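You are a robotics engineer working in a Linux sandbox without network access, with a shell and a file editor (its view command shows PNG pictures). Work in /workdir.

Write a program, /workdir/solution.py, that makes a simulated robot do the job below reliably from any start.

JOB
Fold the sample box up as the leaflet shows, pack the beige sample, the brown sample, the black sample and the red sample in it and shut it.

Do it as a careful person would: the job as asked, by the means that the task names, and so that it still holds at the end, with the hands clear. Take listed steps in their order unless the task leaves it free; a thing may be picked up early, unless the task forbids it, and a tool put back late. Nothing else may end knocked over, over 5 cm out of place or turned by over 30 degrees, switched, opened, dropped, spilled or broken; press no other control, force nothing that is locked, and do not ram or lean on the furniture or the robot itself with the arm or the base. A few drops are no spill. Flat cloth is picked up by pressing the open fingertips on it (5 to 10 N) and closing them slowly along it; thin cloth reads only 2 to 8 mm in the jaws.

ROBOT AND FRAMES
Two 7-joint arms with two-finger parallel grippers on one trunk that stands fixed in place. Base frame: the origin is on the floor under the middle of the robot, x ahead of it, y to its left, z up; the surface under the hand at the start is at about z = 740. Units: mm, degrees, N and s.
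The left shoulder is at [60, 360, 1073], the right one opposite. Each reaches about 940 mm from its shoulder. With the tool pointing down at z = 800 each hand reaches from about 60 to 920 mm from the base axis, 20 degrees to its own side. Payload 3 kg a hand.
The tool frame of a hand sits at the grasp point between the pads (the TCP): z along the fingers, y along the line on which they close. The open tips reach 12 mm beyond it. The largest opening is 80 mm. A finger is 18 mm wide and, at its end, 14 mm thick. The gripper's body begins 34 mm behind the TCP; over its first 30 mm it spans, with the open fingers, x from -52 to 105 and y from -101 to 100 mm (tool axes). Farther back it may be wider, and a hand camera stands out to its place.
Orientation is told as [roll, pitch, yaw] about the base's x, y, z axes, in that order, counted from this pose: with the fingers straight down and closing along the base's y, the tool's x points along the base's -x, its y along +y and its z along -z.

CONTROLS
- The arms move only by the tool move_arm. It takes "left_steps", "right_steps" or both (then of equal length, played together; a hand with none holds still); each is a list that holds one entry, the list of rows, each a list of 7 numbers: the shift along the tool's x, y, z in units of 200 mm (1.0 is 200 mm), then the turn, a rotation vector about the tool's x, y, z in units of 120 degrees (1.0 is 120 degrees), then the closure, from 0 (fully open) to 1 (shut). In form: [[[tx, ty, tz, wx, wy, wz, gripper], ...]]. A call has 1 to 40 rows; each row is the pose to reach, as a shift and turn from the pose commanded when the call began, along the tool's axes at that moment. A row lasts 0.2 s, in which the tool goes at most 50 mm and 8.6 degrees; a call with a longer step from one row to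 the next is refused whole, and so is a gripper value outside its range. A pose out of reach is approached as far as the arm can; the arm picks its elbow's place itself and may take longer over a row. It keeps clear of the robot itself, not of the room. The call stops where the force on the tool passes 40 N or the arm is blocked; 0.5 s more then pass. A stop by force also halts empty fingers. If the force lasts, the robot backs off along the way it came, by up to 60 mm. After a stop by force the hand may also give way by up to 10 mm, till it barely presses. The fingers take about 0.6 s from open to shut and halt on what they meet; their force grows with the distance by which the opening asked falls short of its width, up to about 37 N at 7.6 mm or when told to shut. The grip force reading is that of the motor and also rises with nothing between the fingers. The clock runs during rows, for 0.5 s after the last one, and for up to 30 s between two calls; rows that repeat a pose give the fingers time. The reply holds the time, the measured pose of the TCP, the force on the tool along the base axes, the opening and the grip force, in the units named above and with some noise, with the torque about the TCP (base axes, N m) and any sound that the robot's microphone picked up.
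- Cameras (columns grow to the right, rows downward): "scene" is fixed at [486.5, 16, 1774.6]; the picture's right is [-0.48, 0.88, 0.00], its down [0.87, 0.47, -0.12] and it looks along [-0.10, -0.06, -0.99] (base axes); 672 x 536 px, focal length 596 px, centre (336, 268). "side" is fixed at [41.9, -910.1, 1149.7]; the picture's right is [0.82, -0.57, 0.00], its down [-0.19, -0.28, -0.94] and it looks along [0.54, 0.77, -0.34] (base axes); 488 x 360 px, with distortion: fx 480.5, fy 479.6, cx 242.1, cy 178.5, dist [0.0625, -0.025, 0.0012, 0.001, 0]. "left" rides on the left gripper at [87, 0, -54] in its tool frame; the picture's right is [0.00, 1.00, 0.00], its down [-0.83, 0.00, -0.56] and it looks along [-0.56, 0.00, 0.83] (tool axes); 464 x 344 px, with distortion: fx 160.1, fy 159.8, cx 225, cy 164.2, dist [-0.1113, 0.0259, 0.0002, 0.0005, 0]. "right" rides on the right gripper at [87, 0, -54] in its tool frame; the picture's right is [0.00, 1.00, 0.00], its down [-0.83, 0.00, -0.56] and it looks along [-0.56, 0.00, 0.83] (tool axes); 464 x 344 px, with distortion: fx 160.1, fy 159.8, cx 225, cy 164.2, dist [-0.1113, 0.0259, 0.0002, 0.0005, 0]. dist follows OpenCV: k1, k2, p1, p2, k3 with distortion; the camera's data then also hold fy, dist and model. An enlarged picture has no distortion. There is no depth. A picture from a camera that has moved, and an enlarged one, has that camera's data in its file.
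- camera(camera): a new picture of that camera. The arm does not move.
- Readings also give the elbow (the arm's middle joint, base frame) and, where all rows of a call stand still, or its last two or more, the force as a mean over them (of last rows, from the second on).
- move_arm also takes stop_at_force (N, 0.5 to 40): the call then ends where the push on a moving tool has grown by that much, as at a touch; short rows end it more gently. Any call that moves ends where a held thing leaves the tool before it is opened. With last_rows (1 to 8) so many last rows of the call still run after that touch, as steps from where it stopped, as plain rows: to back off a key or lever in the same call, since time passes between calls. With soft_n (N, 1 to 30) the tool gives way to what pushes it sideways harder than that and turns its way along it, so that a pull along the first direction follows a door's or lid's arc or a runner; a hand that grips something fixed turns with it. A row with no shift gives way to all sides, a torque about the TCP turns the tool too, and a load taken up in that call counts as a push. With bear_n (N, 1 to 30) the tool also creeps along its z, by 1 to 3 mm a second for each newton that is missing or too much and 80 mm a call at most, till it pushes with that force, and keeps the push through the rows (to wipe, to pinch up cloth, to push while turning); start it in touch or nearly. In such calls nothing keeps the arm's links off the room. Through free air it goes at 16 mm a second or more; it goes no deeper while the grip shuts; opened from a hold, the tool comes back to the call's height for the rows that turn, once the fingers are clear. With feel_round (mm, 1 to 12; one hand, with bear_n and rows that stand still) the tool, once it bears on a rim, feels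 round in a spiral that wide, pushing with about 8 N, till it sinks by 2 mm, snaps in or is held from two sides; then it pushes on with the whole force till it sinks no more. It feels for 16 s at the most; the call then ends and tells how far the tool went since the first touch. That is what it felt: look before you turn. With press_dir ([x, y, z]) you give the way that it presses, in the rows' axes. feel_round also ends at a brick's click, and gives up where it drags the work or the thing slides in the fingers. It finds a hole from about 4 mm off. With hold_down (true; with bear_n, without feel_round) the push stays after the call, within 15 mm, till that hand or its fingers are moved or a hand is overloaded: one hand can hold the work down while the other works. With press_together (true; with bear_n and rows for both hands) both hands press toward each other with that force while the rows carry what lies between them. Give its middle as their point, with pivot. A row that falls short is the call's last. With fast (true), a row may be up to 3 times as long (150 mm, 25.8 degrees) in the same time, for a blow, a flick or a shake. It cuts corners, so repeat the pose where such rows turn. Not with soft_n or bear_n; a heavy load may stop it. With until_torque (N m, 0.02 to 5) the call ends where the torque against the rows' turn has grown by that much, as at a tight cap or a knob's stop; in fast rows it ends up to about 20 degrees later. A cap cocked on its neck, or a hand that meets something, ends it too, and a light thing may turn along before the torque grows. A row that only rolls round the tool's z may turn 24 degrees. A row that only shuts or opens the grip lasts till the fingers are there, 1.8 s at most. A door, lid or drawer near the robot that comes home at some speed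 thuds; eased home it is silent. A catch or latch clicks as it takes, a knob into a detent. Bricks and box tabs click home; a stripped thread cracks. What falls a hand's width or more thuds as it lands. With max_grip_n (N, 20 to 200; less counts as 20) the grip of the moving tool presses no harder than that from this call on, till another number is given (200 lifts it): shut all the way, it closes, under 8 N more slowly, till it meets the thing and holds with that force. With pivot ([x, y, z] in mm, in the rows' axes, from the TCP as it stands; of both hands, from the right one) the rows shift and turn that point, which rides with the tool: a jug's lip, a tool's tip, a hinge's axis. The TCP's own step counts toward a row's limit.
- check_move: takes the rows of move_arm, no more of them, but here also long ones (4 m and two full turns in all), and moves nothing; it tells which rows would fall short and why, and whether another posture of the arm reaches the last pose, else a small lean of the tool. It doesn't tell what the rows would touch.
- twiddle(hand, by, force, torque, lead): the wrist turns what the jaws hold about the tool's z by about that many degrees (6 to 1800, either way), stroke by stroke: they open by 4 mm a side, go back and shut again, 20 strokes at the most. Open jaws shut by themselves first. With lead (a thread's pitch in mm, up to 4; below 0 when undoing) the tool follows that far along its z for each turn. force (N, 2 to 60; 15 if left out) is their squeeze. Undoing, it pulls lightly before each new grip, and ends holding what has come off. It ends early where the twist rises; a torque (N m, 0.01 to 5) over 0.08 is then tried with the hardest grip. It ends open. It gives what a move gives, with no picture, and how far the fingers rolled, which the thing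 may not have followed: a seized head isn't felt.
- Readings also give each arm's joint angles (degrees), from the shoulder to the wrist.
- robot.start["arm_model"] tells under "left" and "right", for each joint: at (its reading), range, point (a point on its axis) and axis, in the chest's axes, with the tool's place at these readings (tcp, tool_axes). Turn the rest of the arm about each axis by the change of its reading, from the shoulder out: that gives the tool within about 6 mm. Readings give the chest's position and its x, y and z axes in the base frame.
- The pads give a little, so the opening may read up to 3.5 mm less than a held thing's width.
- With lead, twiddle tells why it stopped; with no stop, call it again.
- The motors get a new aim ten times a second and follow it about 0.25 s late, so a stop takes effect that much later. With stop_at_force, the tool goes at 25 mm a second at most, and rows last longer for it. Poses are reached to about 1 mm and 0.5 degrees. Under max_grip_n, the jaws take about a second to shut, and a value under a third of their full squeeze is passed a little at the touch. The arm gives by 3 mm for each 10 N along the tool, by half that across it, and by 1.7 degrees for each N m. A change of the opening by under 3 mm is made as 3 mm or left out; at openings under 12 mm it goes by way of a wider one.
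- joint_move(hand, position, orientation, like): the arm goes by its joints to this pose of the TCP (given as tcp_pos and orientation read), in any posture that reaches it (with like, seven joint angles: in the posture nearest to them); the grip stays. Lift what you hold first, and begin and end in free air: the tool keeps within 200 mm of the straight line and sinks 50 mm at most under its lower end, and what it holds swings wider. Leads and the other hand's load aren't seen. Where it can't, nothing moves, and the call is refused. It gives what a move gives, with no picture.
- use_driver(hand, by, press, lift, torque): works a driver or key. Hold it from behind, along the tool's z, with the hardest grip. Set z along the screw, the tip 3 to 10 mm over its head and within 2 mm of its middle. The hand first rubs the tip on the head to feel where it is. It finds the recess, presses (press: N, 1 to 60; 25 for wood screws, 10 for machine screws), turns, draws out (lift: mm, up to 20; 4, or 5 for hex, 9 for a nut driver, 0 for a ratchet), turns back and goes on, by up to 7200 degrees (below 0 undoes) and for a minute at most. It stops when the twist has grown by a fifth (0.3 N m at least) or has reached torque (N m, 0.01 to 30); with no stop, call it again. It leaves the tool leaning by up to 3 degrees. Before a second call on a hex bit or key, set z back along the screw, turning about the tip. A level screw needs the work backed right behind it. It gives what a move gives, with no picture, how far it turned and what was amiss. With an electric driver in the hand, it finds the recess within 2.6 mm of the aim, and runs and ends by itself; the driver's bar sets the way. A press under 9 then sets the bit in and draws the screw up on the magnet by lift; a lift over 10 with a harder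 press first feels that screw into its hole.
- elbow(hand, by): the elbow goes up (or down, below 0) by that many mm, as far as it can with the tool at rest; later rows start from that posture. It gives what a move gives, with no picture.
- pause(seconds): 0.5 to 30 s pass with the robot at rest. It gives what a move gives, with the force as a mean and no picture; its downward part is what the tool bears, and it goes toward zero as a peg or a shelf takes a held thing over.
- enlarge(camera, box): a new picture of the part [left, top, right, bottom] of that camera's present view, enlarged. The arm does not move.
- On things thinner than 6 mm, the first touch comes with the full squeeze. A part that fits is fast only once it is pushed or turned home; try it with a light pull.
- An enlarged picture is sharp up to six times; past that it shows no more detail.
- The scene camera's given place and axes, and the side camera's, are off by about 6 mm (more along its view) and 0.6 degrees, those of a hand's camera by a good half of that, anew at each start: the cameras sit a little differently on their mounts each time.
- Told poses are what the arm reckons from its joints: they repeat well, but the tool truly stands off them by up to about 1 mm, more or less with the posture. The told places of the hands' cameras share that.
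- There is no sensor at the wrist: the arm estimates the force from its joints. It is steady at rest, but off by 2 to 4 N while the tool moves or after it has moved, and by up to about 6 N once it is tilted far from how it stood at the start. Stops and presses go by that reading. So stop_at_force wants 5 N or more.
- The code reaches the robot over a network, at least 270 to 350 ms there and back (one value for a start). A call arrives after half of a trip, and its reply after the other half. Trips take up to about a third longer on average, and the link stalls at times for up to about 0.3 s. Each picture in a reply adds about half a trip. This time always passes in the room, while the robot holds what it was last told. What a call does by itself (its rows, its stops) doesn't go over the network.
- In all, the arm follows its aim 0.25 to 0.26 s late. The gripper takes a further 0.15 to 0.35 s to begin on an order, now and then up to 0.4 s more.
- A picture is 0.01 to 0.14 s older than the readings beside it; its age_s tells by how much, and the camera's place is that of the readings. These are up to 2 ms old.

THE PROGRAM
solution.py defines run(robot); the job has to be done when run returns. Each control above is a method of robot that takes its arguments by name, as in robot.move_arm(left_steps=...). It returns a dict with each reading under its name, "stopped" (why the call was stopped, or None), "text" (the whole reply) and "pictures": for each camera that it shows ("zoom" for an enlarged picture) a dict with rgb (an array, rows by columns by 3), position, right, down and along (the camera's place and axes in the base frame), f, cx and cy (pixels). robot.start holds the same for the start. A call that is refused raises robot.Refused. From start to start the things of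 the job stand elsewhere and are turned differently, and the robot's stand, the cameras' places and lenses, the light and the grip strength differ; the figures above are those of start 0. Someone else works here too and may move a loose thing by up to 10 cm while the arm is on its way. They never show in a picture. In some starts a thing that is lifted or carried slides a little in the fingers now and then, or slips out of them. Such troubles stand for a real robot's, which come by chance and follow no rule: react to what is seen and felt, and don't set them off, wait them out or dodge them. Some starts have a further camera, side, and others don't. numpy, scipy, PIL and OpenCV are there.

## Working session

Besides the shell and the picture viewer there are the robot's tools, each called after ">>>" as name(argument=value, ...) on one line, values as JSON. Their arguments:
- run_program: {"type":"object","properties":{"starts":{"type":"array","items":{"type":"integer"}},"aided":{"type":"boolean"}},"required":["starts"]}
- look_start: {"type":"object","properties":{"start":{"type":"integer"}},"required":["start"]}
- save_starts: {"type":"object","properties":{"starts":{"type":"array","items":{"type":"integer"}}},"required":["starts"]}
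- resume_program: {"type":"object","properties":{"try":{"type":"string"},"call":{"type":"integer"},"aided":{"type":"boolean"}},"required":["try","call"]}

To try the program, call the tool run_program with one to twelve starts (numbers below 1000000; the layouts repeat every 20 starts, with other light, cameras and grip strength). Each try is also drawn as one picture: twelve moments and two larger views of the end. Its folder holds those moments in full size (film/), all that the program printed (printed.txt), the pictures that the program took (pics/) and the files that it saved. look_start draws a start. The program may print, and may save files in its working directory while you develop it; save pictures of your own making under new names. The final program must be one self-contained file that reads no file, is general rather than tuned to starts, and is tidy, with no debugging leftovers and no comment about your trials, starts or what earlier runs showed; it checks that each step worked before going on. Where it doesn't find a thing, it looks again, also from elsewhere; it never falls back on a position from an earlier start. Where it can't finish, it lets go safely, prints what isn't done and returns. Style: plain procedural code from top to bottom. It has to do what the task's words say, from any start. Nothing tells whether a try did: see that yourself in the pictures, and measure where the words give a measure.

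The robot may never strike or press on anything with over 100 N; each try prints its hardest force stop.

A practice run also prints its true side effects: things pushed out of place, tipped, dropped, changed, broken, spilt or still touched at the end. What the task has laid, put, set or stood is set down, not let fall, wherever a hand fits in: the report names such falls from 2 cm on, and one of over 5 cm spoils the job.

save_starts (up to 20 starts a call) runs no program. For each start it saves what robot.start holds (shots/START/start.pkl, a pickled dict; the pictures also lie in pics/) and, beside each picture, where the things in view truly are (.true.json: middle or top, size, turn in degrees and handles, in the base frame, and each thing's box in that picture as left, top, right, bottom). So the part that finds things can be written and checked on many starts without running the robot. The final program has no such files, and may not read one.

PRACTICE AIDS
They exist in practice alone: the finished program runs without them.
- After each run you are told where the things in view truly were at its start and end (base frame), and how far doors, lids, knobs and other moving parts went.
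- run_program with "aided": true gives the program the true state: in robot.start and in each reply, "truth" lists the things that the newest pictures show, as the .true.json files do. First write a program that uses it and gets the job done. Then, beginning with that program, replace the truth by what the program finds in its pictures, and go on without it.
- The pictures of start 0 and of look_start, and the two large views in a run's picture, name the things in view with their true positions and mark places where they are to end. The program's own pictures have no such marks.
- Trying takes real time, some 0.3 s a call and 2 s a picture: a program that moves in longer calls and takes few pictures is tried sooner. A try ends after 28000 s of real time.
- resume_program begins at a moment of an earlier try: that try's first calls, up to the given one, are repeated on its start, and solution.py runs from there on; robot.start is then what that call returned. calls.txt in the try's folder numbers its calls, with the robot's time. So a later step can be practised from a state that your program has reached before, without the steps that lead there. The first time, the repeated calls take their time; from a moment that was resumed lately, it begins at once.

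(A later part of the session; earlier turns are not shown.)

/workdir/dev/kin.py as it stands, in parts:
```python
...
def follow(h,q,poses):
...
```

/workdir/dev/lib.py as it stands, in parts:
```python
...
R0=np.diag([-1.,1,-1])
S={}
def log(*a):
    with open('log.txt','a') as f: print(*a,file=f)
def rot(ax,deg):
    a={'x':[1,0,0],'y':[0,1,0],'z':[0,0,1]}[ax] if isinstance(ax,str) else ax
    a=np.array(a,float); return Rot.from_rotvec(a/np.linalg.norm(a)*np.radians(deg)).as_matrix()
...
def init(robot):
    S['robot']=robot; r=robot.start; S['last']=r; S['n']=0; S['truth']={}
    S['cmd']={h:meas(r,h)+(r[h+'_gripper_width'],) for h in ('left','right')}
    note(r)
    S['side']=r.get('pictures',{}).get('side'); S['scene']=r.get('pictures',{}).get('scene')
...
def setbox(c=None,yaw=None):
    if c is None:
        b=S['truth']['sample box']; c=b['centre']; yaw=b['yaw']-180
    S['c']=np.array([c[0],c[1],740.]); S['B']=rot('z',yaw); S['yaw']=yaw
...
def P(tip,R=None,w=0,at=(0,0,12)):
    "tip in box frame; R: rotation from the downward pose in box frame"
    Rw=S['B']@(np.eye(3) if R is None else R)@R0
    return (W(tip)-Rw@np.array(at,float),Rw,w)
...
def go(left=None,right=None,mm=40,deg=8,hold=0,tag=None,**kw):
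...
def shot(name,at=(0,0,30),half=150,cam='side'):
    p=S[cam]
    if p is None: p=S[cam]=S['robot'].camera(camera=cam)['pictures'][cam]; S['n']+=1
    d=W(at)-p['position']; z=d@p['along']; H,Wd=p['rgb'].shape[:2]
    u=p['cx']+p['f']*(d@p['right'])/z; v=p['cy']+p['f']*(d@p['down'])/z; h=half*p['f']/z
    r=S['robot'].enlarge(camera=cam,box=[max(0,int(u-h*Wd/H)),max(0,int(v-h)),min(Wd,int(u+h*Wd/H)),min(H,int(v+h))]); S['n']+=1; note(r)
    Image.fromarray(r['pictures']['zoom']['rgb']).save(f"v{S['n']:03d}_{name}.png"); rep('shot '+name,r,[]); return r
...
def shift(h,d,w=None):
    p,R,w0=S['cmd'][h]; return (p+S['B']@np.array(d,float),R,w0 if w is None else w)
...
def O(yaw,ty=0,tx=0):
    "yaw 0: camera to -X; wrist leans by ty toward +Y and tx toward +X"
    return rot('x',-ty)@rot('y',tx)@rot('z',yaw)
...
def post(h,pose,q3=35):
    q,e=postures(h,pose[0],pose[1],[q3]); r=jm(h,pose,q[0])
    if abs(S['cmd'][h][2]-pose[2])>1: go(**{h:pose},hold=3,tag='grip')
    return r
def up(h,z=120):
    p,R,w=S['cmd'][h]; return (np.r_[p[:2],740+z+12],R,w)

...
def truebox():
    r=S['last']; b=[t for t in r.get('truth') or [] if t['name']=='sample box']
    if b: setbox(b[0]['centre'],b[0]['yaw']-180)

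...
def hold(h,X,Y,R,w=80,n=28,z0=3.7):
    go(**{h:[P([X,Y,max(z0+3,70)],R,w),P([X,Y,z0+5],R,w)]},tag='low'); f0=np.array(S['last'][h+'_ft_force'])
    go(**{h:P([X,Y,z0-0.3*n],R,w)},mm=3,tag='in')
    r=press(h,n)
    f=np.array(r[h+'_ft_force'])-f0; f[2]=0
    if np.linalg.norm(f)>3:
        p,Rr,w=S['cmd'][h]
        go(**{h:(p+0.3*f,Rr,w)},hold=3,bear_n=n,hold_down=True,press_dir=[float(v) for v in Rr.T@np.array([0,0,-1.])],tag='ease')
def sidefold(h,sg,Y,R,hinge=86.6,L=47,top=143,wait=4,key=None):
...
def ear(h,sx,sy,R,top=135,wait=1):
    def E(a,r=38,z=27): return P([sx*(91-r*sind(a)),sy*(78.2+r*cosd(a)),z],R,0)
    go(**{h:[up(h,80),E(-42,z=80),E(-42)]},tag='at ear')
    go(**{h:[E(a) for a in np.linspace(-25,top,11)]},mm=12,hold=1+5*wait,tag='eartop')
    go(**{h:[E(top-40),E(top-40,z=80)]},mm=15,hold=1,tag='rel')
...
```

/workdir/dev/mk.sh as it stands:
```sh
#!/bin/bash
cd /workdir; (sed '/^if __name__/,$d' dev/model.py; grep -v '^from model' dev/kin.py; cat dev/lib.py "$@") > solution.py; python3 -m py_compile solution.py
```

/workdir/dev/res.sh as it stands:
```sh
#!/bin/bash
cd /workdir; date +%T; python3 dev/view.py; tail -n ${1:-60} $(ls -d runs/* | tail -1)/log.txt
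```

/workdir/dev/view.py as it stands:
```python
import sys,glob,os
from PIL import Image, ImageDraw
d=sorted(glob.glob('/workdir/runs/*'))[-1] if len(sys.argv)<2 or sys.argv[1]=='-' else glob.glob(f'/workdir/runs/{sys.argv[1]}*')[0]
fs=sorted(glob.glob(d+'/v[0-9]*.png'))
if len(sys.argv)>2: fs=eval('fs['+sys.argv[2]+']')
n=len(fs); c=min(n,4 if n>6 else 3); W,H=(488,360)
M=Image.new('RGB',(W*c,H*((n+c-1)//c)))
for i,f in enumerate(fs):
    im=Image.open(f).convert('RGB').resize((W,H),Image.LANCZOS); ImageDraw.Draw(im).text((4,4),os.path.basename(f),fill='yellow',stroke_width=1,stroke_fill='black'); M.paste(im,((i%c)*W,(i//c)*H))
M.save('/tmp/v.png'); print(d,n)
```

```bash
cd /workdir
python3 - <<'E'
import json,glob
d=json.load(open('shots/18/pics/000_scene.true.json'))
d=d if isinstance(d,list) else d
print(json.dumps(d)[:3500])
E
python3 - <<'E'
import sys; sys.path.insert(0,'/workdir/dev')
from kin import *
import lib
from lib import *
np.set_printoptions(precision=0,suppress=True,linewidth=200)
J=np.loadtxt('/workdir/runs/018_start18/joints.txt'); J={int(l[0]):l for l in J}
def pose(l): return (l[17:20],Rot.from_euler('xyz',l[20:23],degrees=True).as_matrix()@R0,0)
a,b=pose(J[25]),pose(J[26]); m=(np.r_[b[0][:2],832],b[1],0)
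Q,e=follow('right',J[25][None,23:30],[a,m,b])
for q,_ in Q: print(q[0])
print(J[26][23:30])
E
```

```text
{"time_s": 0.0, "things": [{"name": "sample box", "centre": [500.0, -123.0, 741.0], "size": [173.0, 163.0, 3.0], "yaw": 166.0, "tilt": 0, "foot_top_z": [740.0, 743.0], "box": [255, 188, 379, 301]}, {"name": "sample", "centre": [681.0, 218.0, 749.0], "size": [66.0, 45.0, 18.0], "yaw": 77.0, "tilt": 0, "foot_top_z": [740.0, 758.0], "box": [315, 448, 356, 500]}, {"name": "sample box inside", "top": [500.0, -125.0, 743.0], "size": [146.0, 126.0], "yaw": 166.0}, {"name": "sample", "centre": [537.0, 168.0, 749.0], "size": [66.0, 45.0, 18.0], "yaw": 127.0, "tilt": 0, "foot_top_z": [740.0, 758.0], "box": [369, 375, 417, 416]}, {"name": "sample", "centre": [688.0, 109.0, 749.0], "size": [66.0, 45.0, 18.0], "yaw": -169.0, "tilt": 0, "foot_top_z": [740.0, 758.0], "box": [270, 391, 319, 441]}, {"name": "sample", "centre": [444.0, 159.0, 749.0], "size": [66.0, 45.0, 18.0], "yaw": -108.0, "tilt": 0, "foot_top_z": [740.0, 758.0], "box": [418, 336, 457, 383]}, {"name": "sample box back wall", "centre": [476.0, -226.0, 741.0], "moves": "turns", "axis": [-0.97, 0.23, 0.0], "pivot": [481.0, -203.0, 741.0], "now": -0.0, "shut_open": [90.0, 0.0], "box": [248, 175, 347, 217]}, {"name": "sample box right back ear", "centre": [369.0, -200.0, 741.0], "handles": [[368.0, -220.0, 741.0]], "moves": "turns", "axis": [-0.97, 0.23, 0.0], "pivot": [374.0, -174.0, 741.0], "now": 0.0, "shut_open": [90.0, 0.0], "box": [344, 158, 371, 189]}, {"name": "sample box left back ear", "centre": [583.0, -251.0, 741.0], "handles": [[569.0, -268.0, 741.0]], "moves": "turns", "axis": [-0.97, 0.23, 0.0], "pivot": [590.0, -225.0, 741.0], "now": 0.0, "shut_open": [90.0, 0.0], "box": [227, 193, 254, 226]}, {"name":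 "sample box right side", "centre": [393.0, -98.0, 741.0], "moves": "turns", "axis": [0.23, 0.97, 0.0], "pivot": [416.0, -103.0, 741.0], "now": -0.0, "shut_open": [90.0, 0.0], "box": [348, 181, 403, 267]}, {"name": "sample box left side", "centre": [607.0, -149.0, 741.0], "moves": "turns", "axis": [-0.23, -0.97, 0.0], "pivot": [584.0, -144.0, 741.0], "now": 0.0, "shut_open": [90.0, 0.0], "box": [231, 218, 283, 308]}, {"name": "sample box lid", "centre": [452.0, -323.0, 741.0], "moves": "turns", "axis": [-0.97, 0.23, 0.0], "pivot": [470.0, -248.0, 741.0], "now": -0.0, "shut_open": [90.0, 0.0], "box": [226, 114, 308, 193]}, {"name": "sample box front wall", "centre": [525.0, -21.0, 741.0], "moves": "turns", "axis": [0.97, -0.23, 0.0], "pivot": [519.0, -44.0, 741.0], "now": -0.0, "shut_open": [90.0, 0.0], "box": [284, 269, 389, 327]}, {"name": "sample box right lid wing", "centre": [354.0, -303.0, 741.0], "handles": [[339.0, -310.0, 741.0]], "moves": "turns", "axis": [0.23, 0.97, 0.0], "pivot": [373.0, -304.0, 741.0], "now": 0.0, "shut_open": [90.0, 0.0], "box": [321, 101, 347, 156]}, {"name": "sample box left lid wing", "centre": [549.0, -349.0, 741.0], "handles": [[559.0, -363.0, 741.0]], "moves": "turns", "axis": [-0.23, -0.97, 0.0], "pivot": [532.0, -342.0, 741.0], "now": 0.0, "shut_open": [90.0, 0.0], "box": [210, 126, 249, 191]}, {"name": "sample box wall top", "centre": [531.0, 5.0, 741.0], "moves": "turns", "axis": [0.97, -0.23, 0.0], "pivot": [530.0, 2.0, 741.0], "now": -0.0, "shut_open": [90.0, 0.0], "box": [294, 294, 388, 329]}]}
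[-23.   7.  53. 163. -13.   9. -34.]
[-50.  -2.  83. 167.  30.  11. -73.]
[  1.  13.  17. 165. -25.   0. -34.]
[ -86.  -26.  128.  156.   84.   22. -113.]
```

```bash
cd /workdir; cat >> dev/lib.py <<'E'
def PW(x,y,z,yaw,w):
    return (np.array([x,y,740+z+12.]),rot('z',yaw)@R0,w)
def samples(r): return [t for t in r.get('truth') or [] if t['name']=='sample']
def carry(s,x,y,h='left'):
    c=s['centre']; yaw=(s['yaw']+135)%180-135
    go(**{h:[up(h,100),PW(c[0],c[1],70,yaw,80),PW(c[0],c[1],4,yaw,80)]},tag='at sample')
    go(**{h:PW(c[0],c[1],4,yaw,0)},tag='grip')
    go(**{h:[PW(c[0],c[1],30,yaw,0),PW(x,y,30,0,0),PW(x,y,4.5,0,0)]},tag='carry')
    go(**{h:PW(x,y,4.5,0,80)},tag='open')
    go(**{h:PW(x,y,60,0,80)},tag='up')
E
cat > dev/e2.py <<'E'
def main(robot):
    init(robot); setbox(); S['both']=1
    ss=sorted(samples(robot.start),key=lambda s:s['centre'][0])
    for s,x in zip(ss,(430,520,700,610)): carry(s,x,330)
    go(left=PW(520,300,120,0,80))
    H=O(0)
    post('right',P([0,0,80],H,80))
    go(right=P([0,0,8],H,80)); go(right=P([0,0,0],H,80),mm=3,tag='press')
    setbox([520,0],0)
    go(right=P([0,0,0],H,80),mm=12,deg=2,hold=2,tag='drag')
    go(right=P([0,0,80],H,80),tag='up')
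    shot('drag',(0,0,0),300,'scene')
E
dev/mk.sh dev/e2.py
```

```text
(no output)
```

>>> run_program(starts=[18], aided=true)

```text
start 18: the program ran to its end; ended at 59 s after 27 calls; force stops 1, the hardest at 40 N; side effects: none; picture: runs/019_start18/film.png
truly, at the start (base frame, mm): sample box middle [500.0, -123.0, 741.0], turned 166.0 degrees; sample middle [681.0, 218.0, 749.0], turned 77.0 degrees; sample box inside top [500.0, -125.0, 743.0], turned 166.0 degrees; sample middle [537.0, 168.0, 749.0], turned 127.0 degrees; sample middle [688.0, 109.0, 749.0], turned -169.0 degrees; sample middle [444.0, 159.0, 749.0], turned -108.0 degrees; sample box back wall middle [476.0, -226.0, 741.0], turned to -0.0 degrees (shut 90.0, open 0.0); sample box right back ear middle [369.0, -200.0, 741.0], turned to 0.0 degrees (shut 90.0, open 0.0); sample box left back ear middle [583.0, -251.0, 741.0], turned to 0.0 degrees (shut 90.0, open 0.0); sample box right side middle [393.0, -98.0, 741.0], turned to -0.0 degrees (shut 90.0, open 0.0); sample box left side middle [607.0, -149.0, 741.0], turned to 0.0 degrees (shut 90.0, open 0.0); sample box lid middle [452.0, -323.0, 741.0], turned to -0.0 degrees (shut 90.0, open 0.0); sample box front wall middle [525.0, -21.0, 741.0], turned to -0.0 degrees (shut 90.0, open 0.0); sample box right lid wing middle [354.0, -303.0, 741.0], turned to 0.0 degrees (shut 90.0, open 0.0); sample box left lid wing middle [549.0, -349.0, 741.0], turned to 0.0 degrees (shut 90.0, open 0.0); sample box wall top middle [531.0, 5.0, 741.0], turned to -0.0 degrees (shut 90.0, open 0.0)
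truly, at the end (base frame, mm): sample box middle [502.0, -115.0, 741.0], turned 167.0 degrees; sample middle [701.0, 330.0, 749.0], turned 180.0 degrees; sample box inside top [502.0, -117.0, 743.0], turned 167.0 degrees; sample middle [520.0, 330.0, 749.0], turned 180.0 degrees; sample middle [610.0, 330.0, 749.0], turned -180.0 degrees; sample middle [429.0, 330.0, 749.0], turned 0.0 degrees; sample box front wall middle [526.0, -13.0, 742.0], turned to 0.0 degrees (shut 90.0, open 0.0); sample box wall top middle [532.0, 13.0, 742.0], turned to -0.0 degrees (shut 90.0, open 0.0); sample box inner wall middle [538.0, 39.0, 742.0], turned to -0.0 degrees (shut 90.0, open 0.0); sample box right front ear middle [419.0, 14.0, 742.0], turned to 0.0 degrees (shut 90.0, open 0.0); sample box left front ear middle [634.0, -36.0, 742.0], turned to 0.0 degrees (shut 90.0, open 0.0); sample box right side middle [395.0, -90.0, 742.0], turned to 0.1 degrees (shut 90.0, open 0.0); sample box left side middle [609.0, -140.0, 742.0], turned to 0.1 degrees (shut 90.0, open 0.0); sample box back wall middle [478.0, -218.0, 741.0], turned to -0.0 degrees (shut 90.0, open 0.0); sample box right back ear middle [371.0, -192.0, 742.0], turned to 0.2 degrees (shut 90.0, open 0.0); sample box left back ear middle [585.0, -242.0, 742.0], turned to 0.2 degrees (shut 90.0, open 0.0)
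truly, parts that move: sample box back wall turns from 90 (shut) to 0 (open) degrees: -0 at the start, -0 to -0 on the way, -0 at the end; sample box right back ear turns from 90 (shut) to 0 (open) degrees: 0 at the start, 0 to 0.2 on the way, 0.2 at the end; sample box left back ear turns from 90 (shut) to 0 (open) degrees: 0 at the start, 0 to 0.2 on the way, 0.2 at the end; sample box right side turns from 90 (shut) to 0 (open) degrees: -0 at the start, -0 to 0.1 on the way, 0.1 at the end; sample box left side turns from 90 (shut) to 0 (open) degrees: 0 at the start, 0 to 0.1 on the way, 0.1 at the end; sample box lid turns from 90 (shut) to 0 (open) degrees: -0 at the start, -0 to -0 on the way, -0 at the end; sample box front wall turns from 90 (shut) to 0 (open) degrees: -0 at the start, -0 to -0 on the way, 0 at the end; sample box right lid wing turns from 90 (shut) to 0 (open) degrees: 0 at the start, 0 to 0 on the way, 0 at the end
```

```bash
cd /workdir; dev/res.sh | cut -c1-220
```

```text
23:12:01
/workdir/runs/019_start18 1
[1] at sample 4.9 L tip[-123.   258.9    4.6] err[-0.4 -1.1  0.6] F[-0.8 -0.1 -0.3] w79.9 g0 R F[ 0.8 -0.3  0.4] |   box[0. 0. 1.] dy0 tilt0 | 
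[2] grip 7.2 L tip[-122.7  259.5    3.6] err[-0.2 -0.6 -0.4] F[ 0.2 -0.3 -0.5] w44.6 g23 R F[ 0.9 -0.4  0.2] |   box[0. 0. 1.] dy0 tilt0 | 
[3] carry 11.3 L tip[-178.   421.8    4.1] err[-0.5 -0.8 -0.4] F[ 0.3  0.6 -1.8] w44.6 g24 R F[ 1.1 -1.2 -0.3] |   box[0. 0. 1.] dy0 tilt0 | 
[4] open 13.0 L tip[-177.9  421.5    4.3] err[-0.3 -1.1 -0.2] F[ 0.2 -0.  -1.2] w79.9 g0 R F[ 0.8 -1.3 -0.2] |   box[0. 0. 1.] dy0 tilt0 | 
[5] up 14.2 L tip[-177.6  422.2   59.2] err[-0.1 -0.3 -0.8] F[ 1.4  0.7 -2.5] w79.9 g0 R F[ 1.2 -0.  -0.4] |   box[0. 0. 1.] dy0 tilt0 | 
[6] at sample 17.3 L tip[-33.9 290.8   4.2] err[ 0.5 -0.5  0.2] F[-1.2 -1.1 -1.8] w79.9 g0 R F[ 1.2 -0.3 -0.8] |   box[0. 0. 1.] dy0 tilt0 | 
[7] grip 19.5 L tip[-34.2 290.7   4.3] err[ 0.3 -0.7  0.3] F[-1.2 -1.3 -1.7] w44.6 g24 R F[ 1.1 -0.4 -0.9] |   box[0. 0. 1.] dy0 tilt0 | 
[8] carry 22.4 L tip[-90.2 444.2   4.2] err[-0.  -0.2 -0.3] F[-0.4  1.6 -2.9] w44.6 g24 R F[ 0.1 -0.4  0.1] |   box[0. 0. 1.] dy0 tilt0 | 
[9] open 23.8 L tip[-90.2 444.    4.1] err[-0.  -0.4 -0.4] F[-0.4  0.9 -1.5] w79.9 g0 R F[ 0.1 -0.4  0.1] |   box[0. 0. 1.] dy0 tilt0 | 
[10] up 25.1 L tip[-89.9 443.8  60.5] err[ 0.2 -0.6  0.5] F[ 1.2 -0.9 -2.8] w79.9 g0 R F[0.1 0.  0.4] |   box[0. 0. 1.] dy0 tilt0 | 
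[11] at sample 29.2 L tip[ 93.7 374.3   4.5] err[ 0.6 -0.4  0.5] F[-0.1  0.5 -1.9] w79.9 g0 R F[ 1.6 -0.3  0.1] |   box[0. 0. 1.] dy0 tilt0 | 
[12] grip 31.4 L tip[ 93.4 374.5   4. ] err[ 0.2 -0.1  0. ] F[ 0.3  0.9 -2.3] w44.6 g24 R F[ 0.9 -0.6 -0.4] |   box[0. 0. 1.] dy0 tilt0 | 
[13] carry 35.2 L tip[ 85.5 487.8   4.7] err[ 1.1 -0.1  0.2] F[ 0.6 -0.7 -3. ] w44.6 g24 R F[ 1.   0.8 -0.3] |   box[0. 0. 1.] dy0 tilt0 | 
[14] open 36.7 L tip[ 85.1 487.7   4.2] err[ 0.6 -0.3 -0.3] F[ 0.5 -1.1 -1.5] w79.9 g0 R F[1.1 0.8 0.1] |   box[0. 0. 1.] dy0 tilt0 | 
[15] up 37.9 L tip[ 84.1 487.1  59.7] err[-0.4 -0.8 -0.3] F[-0.2 -0.  -2.2] w79.9 g0 R F[ 1.2  0.8 -1.1] |   box[0. 0. 1.] dy0 tilt0 | 
[16] at sample 40.7 L tip[126.2 270.2   3.8] err[-0.1 -0.4 -0.2] F[ 0.8 -0.9 -2.2] w79.9 g0 R F[ 0.6  0.6 -0.7] |   box[0. 0. 1.] dy0 tilt0 | 
[17] grip 43.1 L tip[126.2 270.4   4. ] err[-0.1 -0.2  0. ] F[ 0.8 -1.  -1.9] w44.6 g24 R F[ 0.4  0.5 -0.7] |   box[0. 0. 1.] dy0 tilt0 | 
[18] carry 45.7 L tip[ -3.1 466.4   4.5] err[-0.3  0.2  0. ] F[-0.2  0.4 -2. ] w44.6 g24 R F[ 0.5 -0.4 -0.7] |   box[0. 0. 1.] dy0 tilt0 | 
[19] open 47.3 L tip[ -2.9 466.3   4.6] err[-0.   0.1  0.1] F[-0.2  0.5 -1.6] w79.9 g0 R F[ 0.6 -0.3 -0.8] |   box[0. 0. 1.] dy0 tilt0 | 
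[20] up 48.6 L tip[ -3.3 465.3  59.9] err[-0.4 -0.8 -0.1] F[-0.6 -1.1 -3. ] w79.9 g0 R F[ 0.   0.6 -1.8] |   box[0. 0. 1.] dy0 tilt0 | 
[21]  50.0 L tip[-83.  414.6 119.9] err[-0.1 -0.8 -0.1] F[ 0.4 -0.1 -2.5] w79.9 g0 R F[ 0.7  0.1 -0.7] |   box[0. 0. 1.] dy0 tilt0 | 
[22] jm 52.0 L F[ 0.  -0.5 -2.9] R tip[ 0.   0.4 79.5] err[ 0.   0.4 -0.5] F[ 0.9  0.9 -1. ] w79.9 g0 |   box[0. 0. 1.] dy0 tilt0 | 
[23]  53.3 L F[-0.3 -0.4 -2. ] R tip[0.2 0.  8. ] err[0.2 0.  0. ] F[-0.6 -0.5 -0.3] w79.9 g0 |   box[0. 0. 1.] dy0 tilt0 | 
[24] press 54.8 L F[-0.2 -0.4 -1.4] R tip[0.5 0.8 3.4] err[0.4 0.7 3.4] F[ 0.1 -1.4  7.4] w79.9 g0 |   box[0. 0. 1.] dy0 tilt0 | 
[25] drag 56.2 L F[-1.4  0.6 -2. ] R tip[ -17.2 -109.7    3.4] err[0. 0. 0.] F[-1.1 -1.7  0.1] w79.9 g0 |   box[ -18. -115.    1.] dy-13 tilt0 | stopped in row 3 (right hand): the force on the tool passed its limit at 40
[26] up 57.9 L F[-0.4  0.3 -2.1] R tip[-0.1 -0.4 79.7] err[-0.1 -0.4 -0.3] F[ 0.4 -1.7 -0.6] w79.9 g0 |   box[ -18. -115.    1.] dy-13 tilt0 | 
[27] shot drag  |   box[ -18. -115.    1.] dy-13 tilt0 | 
```

```bash
cd /workdir; ls runs/019_start18; cat runs/019_start18/calls.txt | tail -8 | cut -c1-600; cat runs/019_start18/printed.txt | head; grep -h "stopped in" runs/*/calls.txt | cut -c1-420 | sort | uniq | head -20
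```

```text
calls.txt
film
film.png
joints.txt
log.txt
pics
printed.txt
solution.py
v027_drag.png
20 48.6 s move_arm
21 50.0 s move_arm
22 52.0 s joint_move
23 53.3 s move_arm
24 54.8 s move_arm
25 56.2 s move_arm
26 57.9 s move_arm
27 58.3 s enlarge
```

```bash
cd /workdir; sed -i 's/(r\[.stopped.\] or ..)\[:90\]/(r["stopped"] or "")[:S.get("cut",90)]/' dev/lib.py; grep -n '"cut"' dev/lib.py | cut -c1-80
cat > dev/e3.py <<'E'
def main(robot):
    init(robot); S['both']=0; S['cut']=500
    setbox([500,-123],-14); H=O(0)
    for name,mm,z,kw in (('slow',2,0,{}),('bear',6,3.4,dict(bear_n=6)),('bear2',12,3.4,dict(bear_n=6)),('light',6,2,{})):
        go(right=P([0,0,8],H,80)); go(right=P([0,0,z],H,80),mm=3,tag='press')
        r=go(right=P([0,25,z],rot('z',4)@H,80),mm=mm,deg=2,hold=2,tag=name,**kw)
        if name=='slow': log(r['text'])
        go(right=up('right',10),tag='up'); truebox()
E
dev/mk.sh dev/e3.py
```

```text
83:    log(s,'|',angles(r),bs,'|',(r["stopped"] or "")[:S.get("cut",90)],*extra)
```

>>> resume_program(try="019_start18", call=23, aided=true)

```text
start 18: the program ran to its end; ended at 76 s after 16 calls; force stops 2, the hardest at 40 N; side effects: none; picture: runs/020_start18/film.png
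truly, at the start (base frame, mm): sample box middle [500.0, -123.0, 741.0], turned 166.0 degrees; sample middle [681.0, 218.0, 749.0], turned 77.0 degrees; sample box inside top [500.0, -125.0, 743.0], turned 166.0 degrees; sample middle [537.0, 168.0, 749.0], turned 127.0 degrees; sample middle [688.0, 109.0, 749.0], turned -169.0 degrees; sample middle [444.0, 159.0, 749.0], turned -108.0 degrees; sample box back wall middle [476.0, -226.0, 741.0], turned to -0.0 degrees (shut 90.0, open 0.0); sample box right back ear middle [369.0, -200.0, 741.0], turned to 0.0 degrees (shut 90.0, open 0.0); sample box left back ear middle [583.0, -251.0, 741.0], turned to 0.0 degrees (shut 90.0, open 0.0); sample box right side middle [393.0, -98.0, 741.0], turned to -0.0 degrees (shut 90.0, open 0.0); sample box left side middle [607.0, -149.0, 741.0], turned to 0.0 degrees (shut 90.0, open 0.0); sample box lid middle [452.0, -323.0, 741.0], turned to -0.0 degrees (shut 90.0, open 0.0); sample box front wall middle [525.0, -21.0, 741.0], turned to -0.0 degrees (shut 90.0, open 0.0); sample box right lid wing middle [354.0, -303.0, 741.0], turned to 0.0 degrees (shut 90.0, open 0.0); sample box left lid wing middle [549.0, -349.0, 741.0], turned to 0.0 degrees (shut 90.0, open 0.0); sample box wall top middle [531.0, 5.0, 741.0], turned to -0.0 degrees (shut 90.0, open 0.0)
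truly, at the end (base frame, mm): sample box middle [510.0, -86.0, 741.0], turned 169.0 degrees; sample middle [701.0, 330.0, 749.0], turned 180.0 degrees; sample box inside top [510.0, -88.0, 743.0], turned 169.0 degrees; sample middle [520.0, 330.0, 749.0], turned 180.0 degrees; sample middle [610.0, 330.0, 749.0], turned -180.0 degrees; sample middle [429.0, 330.0, 749.0], turned 0.0 degrees; sample box front wall middle [530.0, 17.0, 742.0], turned to 0.0 degrees (shut 90.0, open 0.0); sample box back wall middle [491.0, -190.0, 741.0], turned to 0.0 degrees (shut 90.0, open 0.0); sample box left side middle [619.0, -107.0, 742.0], turned to 0.1 degrees (shut 90.0, open 0.0); sample box right side middle [402.0, -66.0, 742.0], turned to 0.2 degrees (shut 90.0, open 0.0); sample box wall top middle [535.0, 43.0, 742.0], turned to -0.0 degrees (shut 90.0, open 0.0); sample box left front ear middle [638.0, -1.0, 742.0], turned to 0.0 degrees (shut 90.0, open 0.0); sample box right front ear middle [422.0, 40.0, 742.0], turned to 0.0 degrees (shut 90.0, open 0.0); sample box left back ear middle [599.0, -210.0, 742.0], turned to 0.1 degrees (shut 90.0, open 0.0); sample box inner wall middle [540.0, 69.0, 742.0], turned to -0.0 degrees (shut 90.0, open 0.0); sample box right back ear middle [383.0, -169.0, 742.0], turned to 0.1 degrees (shut 90.0, open 0.0)
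truly, parts that move: sample box back wall turns from 90 (shut) to 0 (open) degrees: -0 at the start, -0 to -0 on the way, 0 at the end; sample box right back ear turns from 90 (shut) to 0 (open) degrees: 0 at the start, 0 to 0.1 on the way, 0.1 at the end; sample box left back ear turns from 90 (shut) to 0 (open) degrees: 0 at the start, 0 to 0.1 on the way, 0.1 at the end; sample box right side turns from 90 (shut) to 0 (open) degrees: -0 at the start, -0 to 0.2 on the way, 0.2 at the end; sample box left side turns from 90 (shut) to 0 (open) degrees: 0 at the start, 0 to 0.1 on the way, 0.1 at the end; sample box lid turns from 90 (shut) to 0 (open) degrees: -0 at the start, -0 to -0 on the way, -0 at the end; sample box front wall turns from 90 (shut) to 0 (open) degrees: -0 at the start, -0 to -0 on the way, 0 at the end; sample box right lid wing turns from 90 (shut) to 0 (open) degrees: 0 at the start, 0 to 0 on the way, 0 at the end
```

```bash
cd /workdir; dev/res.sh 2>&1 | cut -c1-620
```

```text
23:14:07
Traceback (most recent call last):
  File "/workdir/dev/view.py", line 7, in <module>
    M=Image.new('RGB',(W*c,H*((n+c-1)//c)))
                              ~~~~~~~^^~
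ZeroDivisionError: integer division or modulo by zero
[1]  54.4 R tip[ 0.2 -0.1  8. ] err[ 0.2 -0.   0. ] F[-0.5 -0.8 -0.6] w79.9 g0 |   box[0. 0. 1.] dy0 tilt0 | 
[2] press 55.9 R tip[-0.1  0.8  3.3] err[-0.1  0.8  3.3] F[-1.4 -0.9  8.1] w79.6 g0 |   box[1.  0.2 1. ] dy0 tilt0 | 
[3] slow 58.7 R tip[-0.1 15.4  3.4] err[0. 0. 0.] F[ 0.7 -1.6 -0.1] w79.9 g0 |   box[1.5 6.5 1. ] dy1 tilt0 | stopped in row 10 (right hand): the force on the tool passed its limit at 40 N (the readings are from after the stop); the commanded pose is now the measured one
clock: 58.7
left_tcp_pos: [520.0, 299.6, 872.0]
left_orientation: [0.0, 0.0, 0.1]
left_ft_force: [-0.3, -0.8, -1.5]
left_torque: [0.0, -0.05, 0.08]
left_gripper_width: 79.9
left_grip_force: 0.0
left_joint angles: [22.2, 7.2, -14.2, 144.5, 3.6, 28.6, 5.0]
left_elbow: [177.9, 333.9, 1376.9]
right_tcp_pos: [503.6, -108.1, 755.4]
right_orientation: [0.2, 0.0, -11.7]
right_ft_force: [0.3, -1.7, -0.1]
right_torque: [0.14, 0.12, 0.12]
right_gripper_width: 79.9
right_grip_force: 0.2
right_joint angles: [-1.0, 34.3, 25.5, 130.4, -38.8, 22.5, 68.8]
right_elbow: [300.0, -329.0, 1291.8]
right joints allow a turn about the tool's z of: [120.0, -290.0]
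chest position: [-0.0, -0.1, 1072.9]
chest axes: [[1.0, 0.0, 0.0], [0.0, 1.0, 0.0], [0.0, 0.0, 1.0]]
stops so far: 1, the hardest at 40 N
stopped in row 10 (right hand): the force on the tool passed its limit at 40 N (the readings are from after the stop); the commanded pose is now the measured one
[4] up 59.8 R tip[-0.1 15.3  9.3] err[ 0.  -0.1 -0.7] F[ 0.8  0.1 -0.5] w79.9 g0 |   box[1.5 6.5 1. ] dy1 tilt0 | 
[5]  60.8 R tip[0.3 0.  7.8] err[ 0.3 -0.  -0.2] F[ 1.1  1.3 -0.6] w79.9 g0 |   box[0. 0. 1.] dy0 tilt0 | 
[6] press 62.1 R tip[0.1 0.2 3.4] err[0.1 0.1 0. ] F[ 0.4  0.1 -0.5] w79.9 g0 |   box[0. 0. 1.] dy0 tilt0 | 
[7] bear 64.4 R tip[ 0.6 25.   3.2] err[0. 0. 0.] F[ 1.5 -1.9  6.6] w79.9 g0 |   box[0.9 9.4 1. ] dy1 tilt0 | 
[8] up 65.5 R tip[-0.2 25.1  8.7] err[-0.7  0.1 -1.3] F[ 1.3 -0.6 -1.4] w79.9 g0 |   box[ 0.7 10.4  2. ] dy1 tilt0 | 
[9]  66.5 R tip[ 0.1 -0.1  6.5] err[ 0.1 -0.1 -1.5] F[ 0.5  0.2 -0.3] w79.9 g0 |   box[0. 0. 2.] dy0 tilt0 | 
[10] press 67.9 R tip[0.1 0.4 3.3] err[ 0.1  0.4 -0.1] F[-0.8 -1.6  4.1] w79.9 g0 |   box[0. 0. 1.] dy0 tilt0 | 
[11] bear2 69.7 R tip[ 0.5 24.7  3.4] err[0. 0. 0.] F[ 0.4 -3.7  5.9] w79.9 g0 |   box[ 0.  14.3  1. ] dy1 tilt0 | 
[12] up 70.8 R tip[-1.  24.7  7.7] err[-1.5  0.1 -2.3] F[ 0.5 -0.2 -0.8] w79.9 g0 |   box[ 0.  14.3  1. ] dy1 tilt0 | 
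[13]  71.9 R tip[-1.1  0.3  6.7] err[-1.1  0.4 -1.3] F[-0.  -0.3  0.4] w79.9 g0 |   box[0. 0. 1.] dy0 tilt0 | 
[14] press 73.2 R tip[-1.   0.8  3.1] err[-1.   0.8  1.1] F[-1.2 -2.5 10. ] w79.6 g0 |   box[0. 0. 1.] dy0 tilt0 | 
[15] light 74.8 R tip[-0.3 11.5  3.3] err[0. 0. 0.] F[-0.   0.1  0. ] w79.9 g0 |   box[-0.4  7.1  1. ] dy0 tilt0 | stopped in row 4 (right hand): the force on the tool passed its limit at 40 N (the readings are from after the stop); the commanded pose is now the measured one
[16] up 76.0 R tip[ 0.1 11.3 10.2] err[ 0.4 -0.2  0.2] F[-0.3 -0.3 -1.6] w79.9 g0 |   box[-0.4  7.1  1. ] dy0 tilt0 | 
```

```bash
cd /workdir; sed -i 's/^n=len(fs);/n=len(fs)\nif not n: print(d); sys.exit()\nn=len(fs);/' dev/view.py
cat > dev/e3.py <<'E'
def main(robot):
    init(robot); S['both']=0
    setbox([500,-123],-14); s=1
    for name,H,w,mm,n in (('open fast',O(0),80,25,6),('open 15N',O(0),80,12,15),('open 3N',O(0),80,12,3.5),('closed',O(0),0,12,6),('tilt y',O(0,15),0,12,6),('tilt y back',O(0,15),0,12,6),('tilt x',O(0,0,15),0,12,6),('corner',O(0,12,15),0,12,6),('corner',O(0,12,15),0,30,12)):
        go(right=P([0,-30*s,12],H,w),hold=1); go(right=P([0,-30*s,-3],H,w),mm=3,stop_at_force=5,tag='touch')
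        r=go(right=shift('right',[0,60*s,0]),mm=mm,deg=2,hold=1,tag=name,bear_n=n,press_dir=[float(v) for v in S['cmd']['right'][1].T@[0,0,-1.]])
        truebox(); s=-s
        go(right=up('right',12),tag='up')
E
dev/mk.sh dev/e3.py
```

```text
(no output)
```

>>> resume_program(try="019_start18", call=23, aided=true)

```text
start 18: the program ran to its end; ended at 109 s after 36 calls; force stops 2, the hardest at 40 N; side effects: none; picture: runs/021_start18/film.png
truly, at the start (base frame, mm): sample box middle [500.0, -123.0, 741.0], turned 166.0 degrees; sample middle [681.0, 218.0, 749.0], turned 77.0 degrees; sample box inside top [500.0, -125.0, 743.0], turned 166.0 degrees; sample middle [537.0, 168.0, 749.0], turned 127.0 degrees; sample middle [688.0, 109.0, 749.0], turned -169.0 degrees; sample middle [444.0, 159.0, 749.0], turned -108.0 degrees; sample box back wall middle [476.0, -226.0, 741.0], turned to -0.0 degrees (shut 90.0, open 0.0); sample box right back ear middle [369.0, -200.0, 741.0], turned to 0.0 degrees (shut 90.0, open 0.0); sample box left back ear middle [583.0, -251.0, 741.0], turned to 0.0 degrees (shut 90.0, open 0.0); sample box right side middle [393.0, -98.0, 741.0], turned to -0.0 degrees (shut 90.0, open 0.0); sample box left side middle [607.0, -149.0, 741.0], turned to 0.0 degrees (shut 90.0, open 0.0); sample box lid middle [452.0, -323.0, 741.0], turned to -0.0 degrees (shut 90.0, open 0.0); sample box front wall middle [525.0, -21.0, 741.0], turned to -0.0 degrees (shut 90.0, open 0.0); sample box right lid wing middle [354.0, -303.0, 741.0], turned to 0.0 degrees (shut 90.0, open 0.0); sample box left lid wing middle [549.0, -349.0, 741.0], turned to 0.0 degrees (shut 90.0, open 0.0); sample box wall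 top middle [531.0, 5.0, 741.0], turned to -0.0 degrees (shut 90.0, open 0.0)
truly, at the end (base frame, mm): sample box middle [521.0, -83.0, 742.0], turned 166.0 degrees; sample middle [701.0, 330.0, 749.0], turned 180.0 degrees; sample box inside top [521.0, -85.0, 743.0], turned 166.0 degrees; sample middle [520.0, 330.0, 749.0], turned 180.0 degrees; sample middle [610.0, 330.0, 749.0], turned -180.0 degrees; sample middle [429.0, 330.0, 749.0], turned 0.0 degrees; sample box back wall middle [496.0, -186.0, 742.0], turned to -0.0 degrees (shut 90.0, open 0.0); sample box left side middle [628.0, -109.0, 742.0], turned to 0.3 degrees (shut 90.0, open 0.0); sample box right side middle [414.0, -58.0, 742.0], turned to 0.3 degrees (shut 90.0, open 0.0); sample box front wall middle [546.0, 19.0, 742.0], turned to 0.0 degrees (shut 90.0, open 0.0); sample box left back ear middle [603.0, -211.0, 742.0], turned to 0.4 degrees (shut 90.0, open 0.0); sample box right back ear middle [390.0, -159.0, 742.0], turned to 0.3 degrees (shut 90.0, open 0.0); sample box wall top middle [552.0, 45.0, 742.0], turned to 0.0 degrees (shut 90.0, open 0.0); sample box left front ear middle [653.0, -5.0, 742.0], turned to 0.2 degrees (shut 90.0, open 0.0); sample box right front ear middle [439.0, 47.0, 742.0], turned to 0.2 degrees (shut 90.0, open 0.0); sample box lid middle [473.0, -283.0, 741.0], turned to 0.0 degrees (shut 90.0, open 0.0)
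truly, parts that move: sample box back wall turns from 90 (shut) to 0 (open) degrees: -0 at the start, -0 to -0 on the way, -0 at the end; sample box right back ear turns from 90 (shut) to 0 (open) degrees: 0 at the start, 0 to 0.3 on the way, 0.3 at the end; sample box left back ear turns from 90 (shut) to 0 (open) degrees: 0 at the start, 0 to 0.4 on the way, 0.4 at the end; sample box right side turns from 90 (shut) to 0 (open) degrees: -0 at the start, -0 to 0.3 on the way, 0.3 at the end; sample box left side turns from 90 (shut) to 0 (open) degrees: 0 at the start, 0 to 0.3 on the way, 0.3 at the end; sample box lid turns from 90 (shut) to 0 (open) degrees: -0 at the start, -0 to -0 on the way, 0 at the end; sample box front wall turns from 90 (shut) to 0 (open) degrees: -0 at the start, -0 to 0.1 on the way, 0 at the end; sample box right lid wing turns from 90 (shut) to 0 (open) degrees: 0 at the start, 0 to 0 on the way, 0 at the end
```

```bash
cd /workdir; dev/res.sh 2>&1 | grep -v '\] up \|\]  ' | cut -c1-220
```

```text
23:17:12
/workdir/runs/021_start18
[2] touch 56.5 R tip[ -0.  -29.9   3.4] err[0. 0. 0.] F[ 0.3 -1.5  0. ] w79.9 g0 |   box[1.  0.2 1. ] dy0 tilt0 | stopped in row 5 (right hand): the force on the tool changed by as much as was asked; the 
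[3] open fast 57.9 R tip[ 0.9 -5.9  3.6] err[0. 0. 0.] F[ 1.  -0.6 -0.1] w79.9 g0 |   box[1.5 6.5 1. ] dy0 tilt0 | stopped in row 3 (right hand): the force on the tool passed its limit at 40 N (the reading
[6] touch 62.4 R tip[-0.6 30.1  3.3] err[0. 0. 0.] F[ 0.6 -0.9  0.6] w79.9 g0 |   box[0. 0. 1.] dy0 tilt0 | stopped in row 5 (right hand): the force on the tool changed by as much as was asked; the 
[7] open 15N 64.4 R tip[  1.2 -22.1   3.4] err[0. 0. 0.] F[ 0.1  0.4 -0.1] w79.9 g0 |   box[  1.7 -35.7   1. ] dy1 tilt0 | stopped in row 6 (right hand): the force on the tool passed its limit at 40 N (the reading
[10] touch 68.8 R tip[  0.1 -29.9   3.6] err[0. 0. 0.] F[ 1.   0.6 -0.4] w79.9 g0 |   box[0. 0. 1.] dy0 tilt0 | stopped in row 5 (right hand): the force on the tool changed by as much as was asked; the 
[11] open 3N 70.9 R tip[-0.9 30.   3.4] err[0. 0. 0.] F[ 0.4 -0.7  0.2] w79.9 g0 |   box[ 1.5 15.7  1. ] dy0 tilt0 | 
[14] touch 75.5 R tip[ 0.  30.9  3.3] err[0. 0. 0.] F[ 1.2 -0.1  0.9] w0.0 g19 |   box[0. 0. 2.] dy0 tilt0 | stopped in row 5 (right hand): the force on the tool changed by as much as was asked; the 
[15] closed 77.5 R tip[  0.6 -28.8   3.3] err[0. 0. 0.] F[-0.1  2.5  5. ] w0.0 g19 |   box[  1.7 -11.9   1. ] dy0 tilt0 | 
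[18] touch 81.6 R tip[  0.5 -30.5   6.6] err[0. 0. 0.] F[0.1 0.  0.9] w0.0 g19 |   box[0. 0. 1.] dy0 tilt0 | stopped in row 3 (right hand): the force on the tool changed by as much as was asked; the 
[19] tilt y 83.7 R tip[ 0.  28.7  6.1] err[0. 0. 0.] F[ 1.6 -3.3  5.3] w0.0 g19 |   box[ 1.2 39.3  1. ] dy0 tilt0 | 
[22] touch 87.7 R tip[ 0.7 30.6  6.5] err[0. 0. 0.] F[0.9 0.3 1.8] w0.0 g19 |   box[-0.2  1.   1. ] dy0 tilt0 | stopped in row 3 (right hand): the force on the tool changed by as much as was asked; the 
[23] tilt y back 89.8 R tip[  0.3 -29.2   6.2] err[0. 0. 0.] F[0.1 2.9 6.3] w0.0 g19 |   box[  1.1 -35.7   1. ] dy-1 tilt0 | 
[26] touch 94.1 R tip[  0.4 -30.4   5.4] err[0. 0. 0.] F[1.3 1.  0.6] w0.0 g18 |   box[0. 0. 1.] dy0 tilt0 | stopped in row 3 (right hand): the force on the tool changed by as much as was asked; the 
[27] tilt x 96.4 R tip[-0.  29.9  5.4] err[0. 0. 0.] F[ 0.7 -1.6  4.9] w0.0 g19 |   box[ 0.3 48.5  1. ] dy1 tilt0 | 
[30] touch 100.3 R tip[ 0.3 29.6  8.1] err[0. 0. 0.] F[0.2 0.4 2. ] w0.0 g18 |   box[0. 0. 1.] dy0 tilt0 | stopped in row 3 (right hand): the force on the tool changed by as much as was asked; the 
[31] corner 102.4 R tip[  0.9 -31.    7.1] err[0. 0. 0.] F[2. 2. 5.] w0.0 g18 |   box[  1.2 -40.8   1. ] dy-1 tilt0 | 
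[34] touch 106.3 R tip[ -0.4 -29.1   7.8] err[0. 0. 0.] F[2.2 0.  2.6] w0.0 g19 |   box[0. 0. 1.] dy0 tilt0 | stopped in row 3 (right hand): the force on the tool changed by as much as was asked; the 
[35] corner 108.0 R tip[ 0.5 30.6  6. ] err[0. 0. 0.] F[ 1.5 -3.9  9.9] w0.0 g18 |   box[ 0.3 56.8  1. ] dy0 tilt0 | 
```

```bash
cd /workdir
cat >> dev/lib.py <<'E'
def drag(c,yaw):
    c0,y0=S['c'][:2].copy(),S['yaw']; HL,HR=O(0,12,15),O(0,-12,15)
    go(left=[up('left',60),P([0,90,60],HL,0),P([0,90,14],HL,0)],right=[up('right',60),P([0,-200,60],HR,0),P([0,-200,14],HR,0)],hold=1,tag='drag at')
    go(left=P([0,90,3.5],HL,0),right=P([0,-200,3.5],HR,0),mm=4,tag='down')
    L,R=[],[]
    n=int(max(np.linalg.norm(c-c0)+200*abs(np.radians(yaw-y0)),30)/25)+1
    for t in np.arange(1,n+1)/n:
        setbox(c0+(c-c0)*t,y0+(yaw-y0)*t); L.append(P([0,90,6.5],HL,0)); R.append(P([0,-200,6.5],HR,0))
    go(left=L,right=R,hold=1,bear_n=12,tag='drag')
    go(left=up('left',40),right=up('right',40),tag='up'); truebox()
E
cat > dev/e3.py <<'E'
def main(robot):
    init(robot); S['both']=1
    setbox([500,-123],-14)
    go(right=[P([0,0,60],O(0),0),P([0,-200,60],O(0),0)])
    post('left',P([0,90,60],O(0,12,15),0))
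    drag(np.array([520,0]),0)
    drag(np.array([520,0]),0)
    HL=O(0,0,10); RR=O(90,-5); RL=O(-90,5)
    post('right',P([150,-55,100],RR,0))
    post('left',P([0,95,100],HL,80))
    hold('left',0,95,HL)
    sidefold('right',1,-55,RR,top=144,wait=6,key="sF")
    sidefold('right',-1,-55,RR,top=144,wait=6,key="sN")
    truebox()
    ear('right',-1,-1,RR,125)
    ear('right',1,-1,RR,125)
    go(right=[up('right',100),P([60,-130,100],RR,0)],tag='away')
    go(left=[up('left',30),up('left',100),P([0,200,100],HL,80)],tag='away')
    truebox()
    post('left',P([100,130,100],RL,0))
    post('right',P([0,-110,100],HL,80))
    hold('right',0,-110,HL,n=20)
    ear('left',1,1,RL,125)
    ear('left',-1,1,RL,125)
    go(left=[up('left',100),P([-50,200,100],RL,0)],tag='away')
    go(right=[up('right',30),up('right',80)],tag='away')
    shot('ears',(0,0,40),170)
    shot('ears',(0,0,40),170,'scene')
E
dev/mk.sh dev/e3.py
```

```text
(no output)
```

>>> resume_program(try="019_start18", call=23, aided=true)

```text
start 18: the program ran to its end; ended at 203 s after 64 calls; force stops 2, the hardest at 45 N; side effects: none; picture: runs/022_start18/film.png
truly, at the start (base frame, mm): sample box middle [500.0, -123.0, 741.0], turned 166.0 degrees; sample middle [681.0, 218.0, 749.0], turned 77.0 degrees; sample box inside top [500.0, -125.0, 743.0], turned 166.0 degrees; sample middle [537.0, 168.0, 749.0], turned 127.0 degrees; sample middle [688.0, 109.0, 749.0], turned -169.0 degrees; sample middle [444.0, 159.0, 749.0], turned -108.0 degrees; sample box back wall middle [476.0, -226.0, 741.0], turned to -0.0 degrees (shut 90.0, open 0.0); sample box right back ear middle [369.0, -200.0, 741.0], turned to 0.0 degrees (shut 90.0, open 0.0); sample box left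 back ear middle [583.0, -251.0, 741.0], turned to 0.0 degrees (shut 90.0, open 0.0); sample box right side middle [393.0, -98.0, 741.0], turned to -0.0 degrees (shut 90.0, open 0.0); sample box left side middle [607.0, -149.0, 741.0], turned to 0.0 degrees (shut 90.0, open 0.0); sample box lid middle [452.0, -323.0, 741.0], turned to -0.0 degrees (shut 90.0, open 0.0); sample box front wall middle [525.0, -21.0, 741.0], turned to -0.0 degrees (shut 90.0, open 0.0); sample box right lid wing middle [354.0, -303.0, 741.0], turned to 0.0 degrees (shut 90.0, open 0.0); sample box left lid wing middle [549.0, -349.0, 741.0], turned to 0.0 degrees (shut 90.0, open 0.0); sample box wall top middle [531.0, 5.0, 741.0], turned to -0.0 degrees (shut 90.0, open 0.0)
truly, at the end (base frame, mm): sample box middle [558.0, 20.0, 742.0], turned -172.0 degrees; sample middle [701.0, 330.0, 749.0], turned 180.0 degrees; sample box inside top [559.0, 19.0, 743.0], turned -172.0 degrees; sample middle [520.0, 330.0, 749.0], turned 180.0 degrees; sample middle [610.0, 330.0, 749.0], turned -180.0 degrees; sample middle [429.0, 330.0, 749.0], turned 0.0 degrees; sample box back wall middle [573.0, -84.0, 742.0], turned to 0.0 degrees (shut 90.0, open 0.0); sample box right back ear middle [486.0, -96.0, 765.0], turned to 8.6 degrees (shut 90.0, open 0.0); sample box left back ear middle [666.0, -70.0, 764.0], turned to -0.7 degrees (shut 90.0, open 0.0); sample box inner wall middle [536.0, 177.0, 743.0], turned to 1.3 degrees (shut 90.0, open 0.0); sample box lid middle [588.0, -183.0, 742.0], turned to -0.0 degrees (shut 90.0, open 0.0); sample box wall top middle [539.0, 151.0, 742.0], turned to 1.1 degrees (shut 90.0, open 0.0); sample box right front ear middle [482.0, 95.0, 771.0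], turned to 77.9 degrees (shut 90.0, open 0.0); sample box right side middle [467.0, 7.0, 764.0], turned to 75.9 degrees (shut 90.0, open 0.0); sample box front wall middle [543.0, 125.0, 742.0], turned to -0.0 degrees (shut 90.0, open 0.0); sample box left side middle [651.0, 34.0, 764.0], turned to 72.4 degrees (shut 90.0, open 0.0)
truly, parts that move: sample box back wall turns from 90 (shut) to 0 (open) degrees: -0 at the start, -0.2 to 0.1 on the way, 0 at the end; sample box right back ear turns from 90 (shut) to 0 (open) degrees: 0 at the start, -6.2 to 13.2 on the way, 8.6 at the end; sample box left back ear turns from 90 (shut) to 0 (open) degrees: 0 at the start, -5.6 to 0 on the way, -0.7 at the end; sample box right side turns from 90 (shut) to 0 (open) degrees: -0 at the start, -0 to 137.5 on the way, 75.9 at the end; sample box left side turns from 90 (shut) to 0 (open) degrees: 0 at the start, 0 to 137.2 on the way, 72.4 at the end; sample box lid turns from 90 (shut) to 0 (open) degrees: -0 at the start, -0 to 0.1 on the way, -0 at the end; sample box front wall turns from 90 (shut) to 0 (open) degrees: -0 at the start, -0.1 to 1 on the way, -0 at the end; sample box right lid wing turns from 90 (shut) to 0 (open) degrees: 0 at the start, 0 to 0.4 on the way, 0.4 at the end
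```

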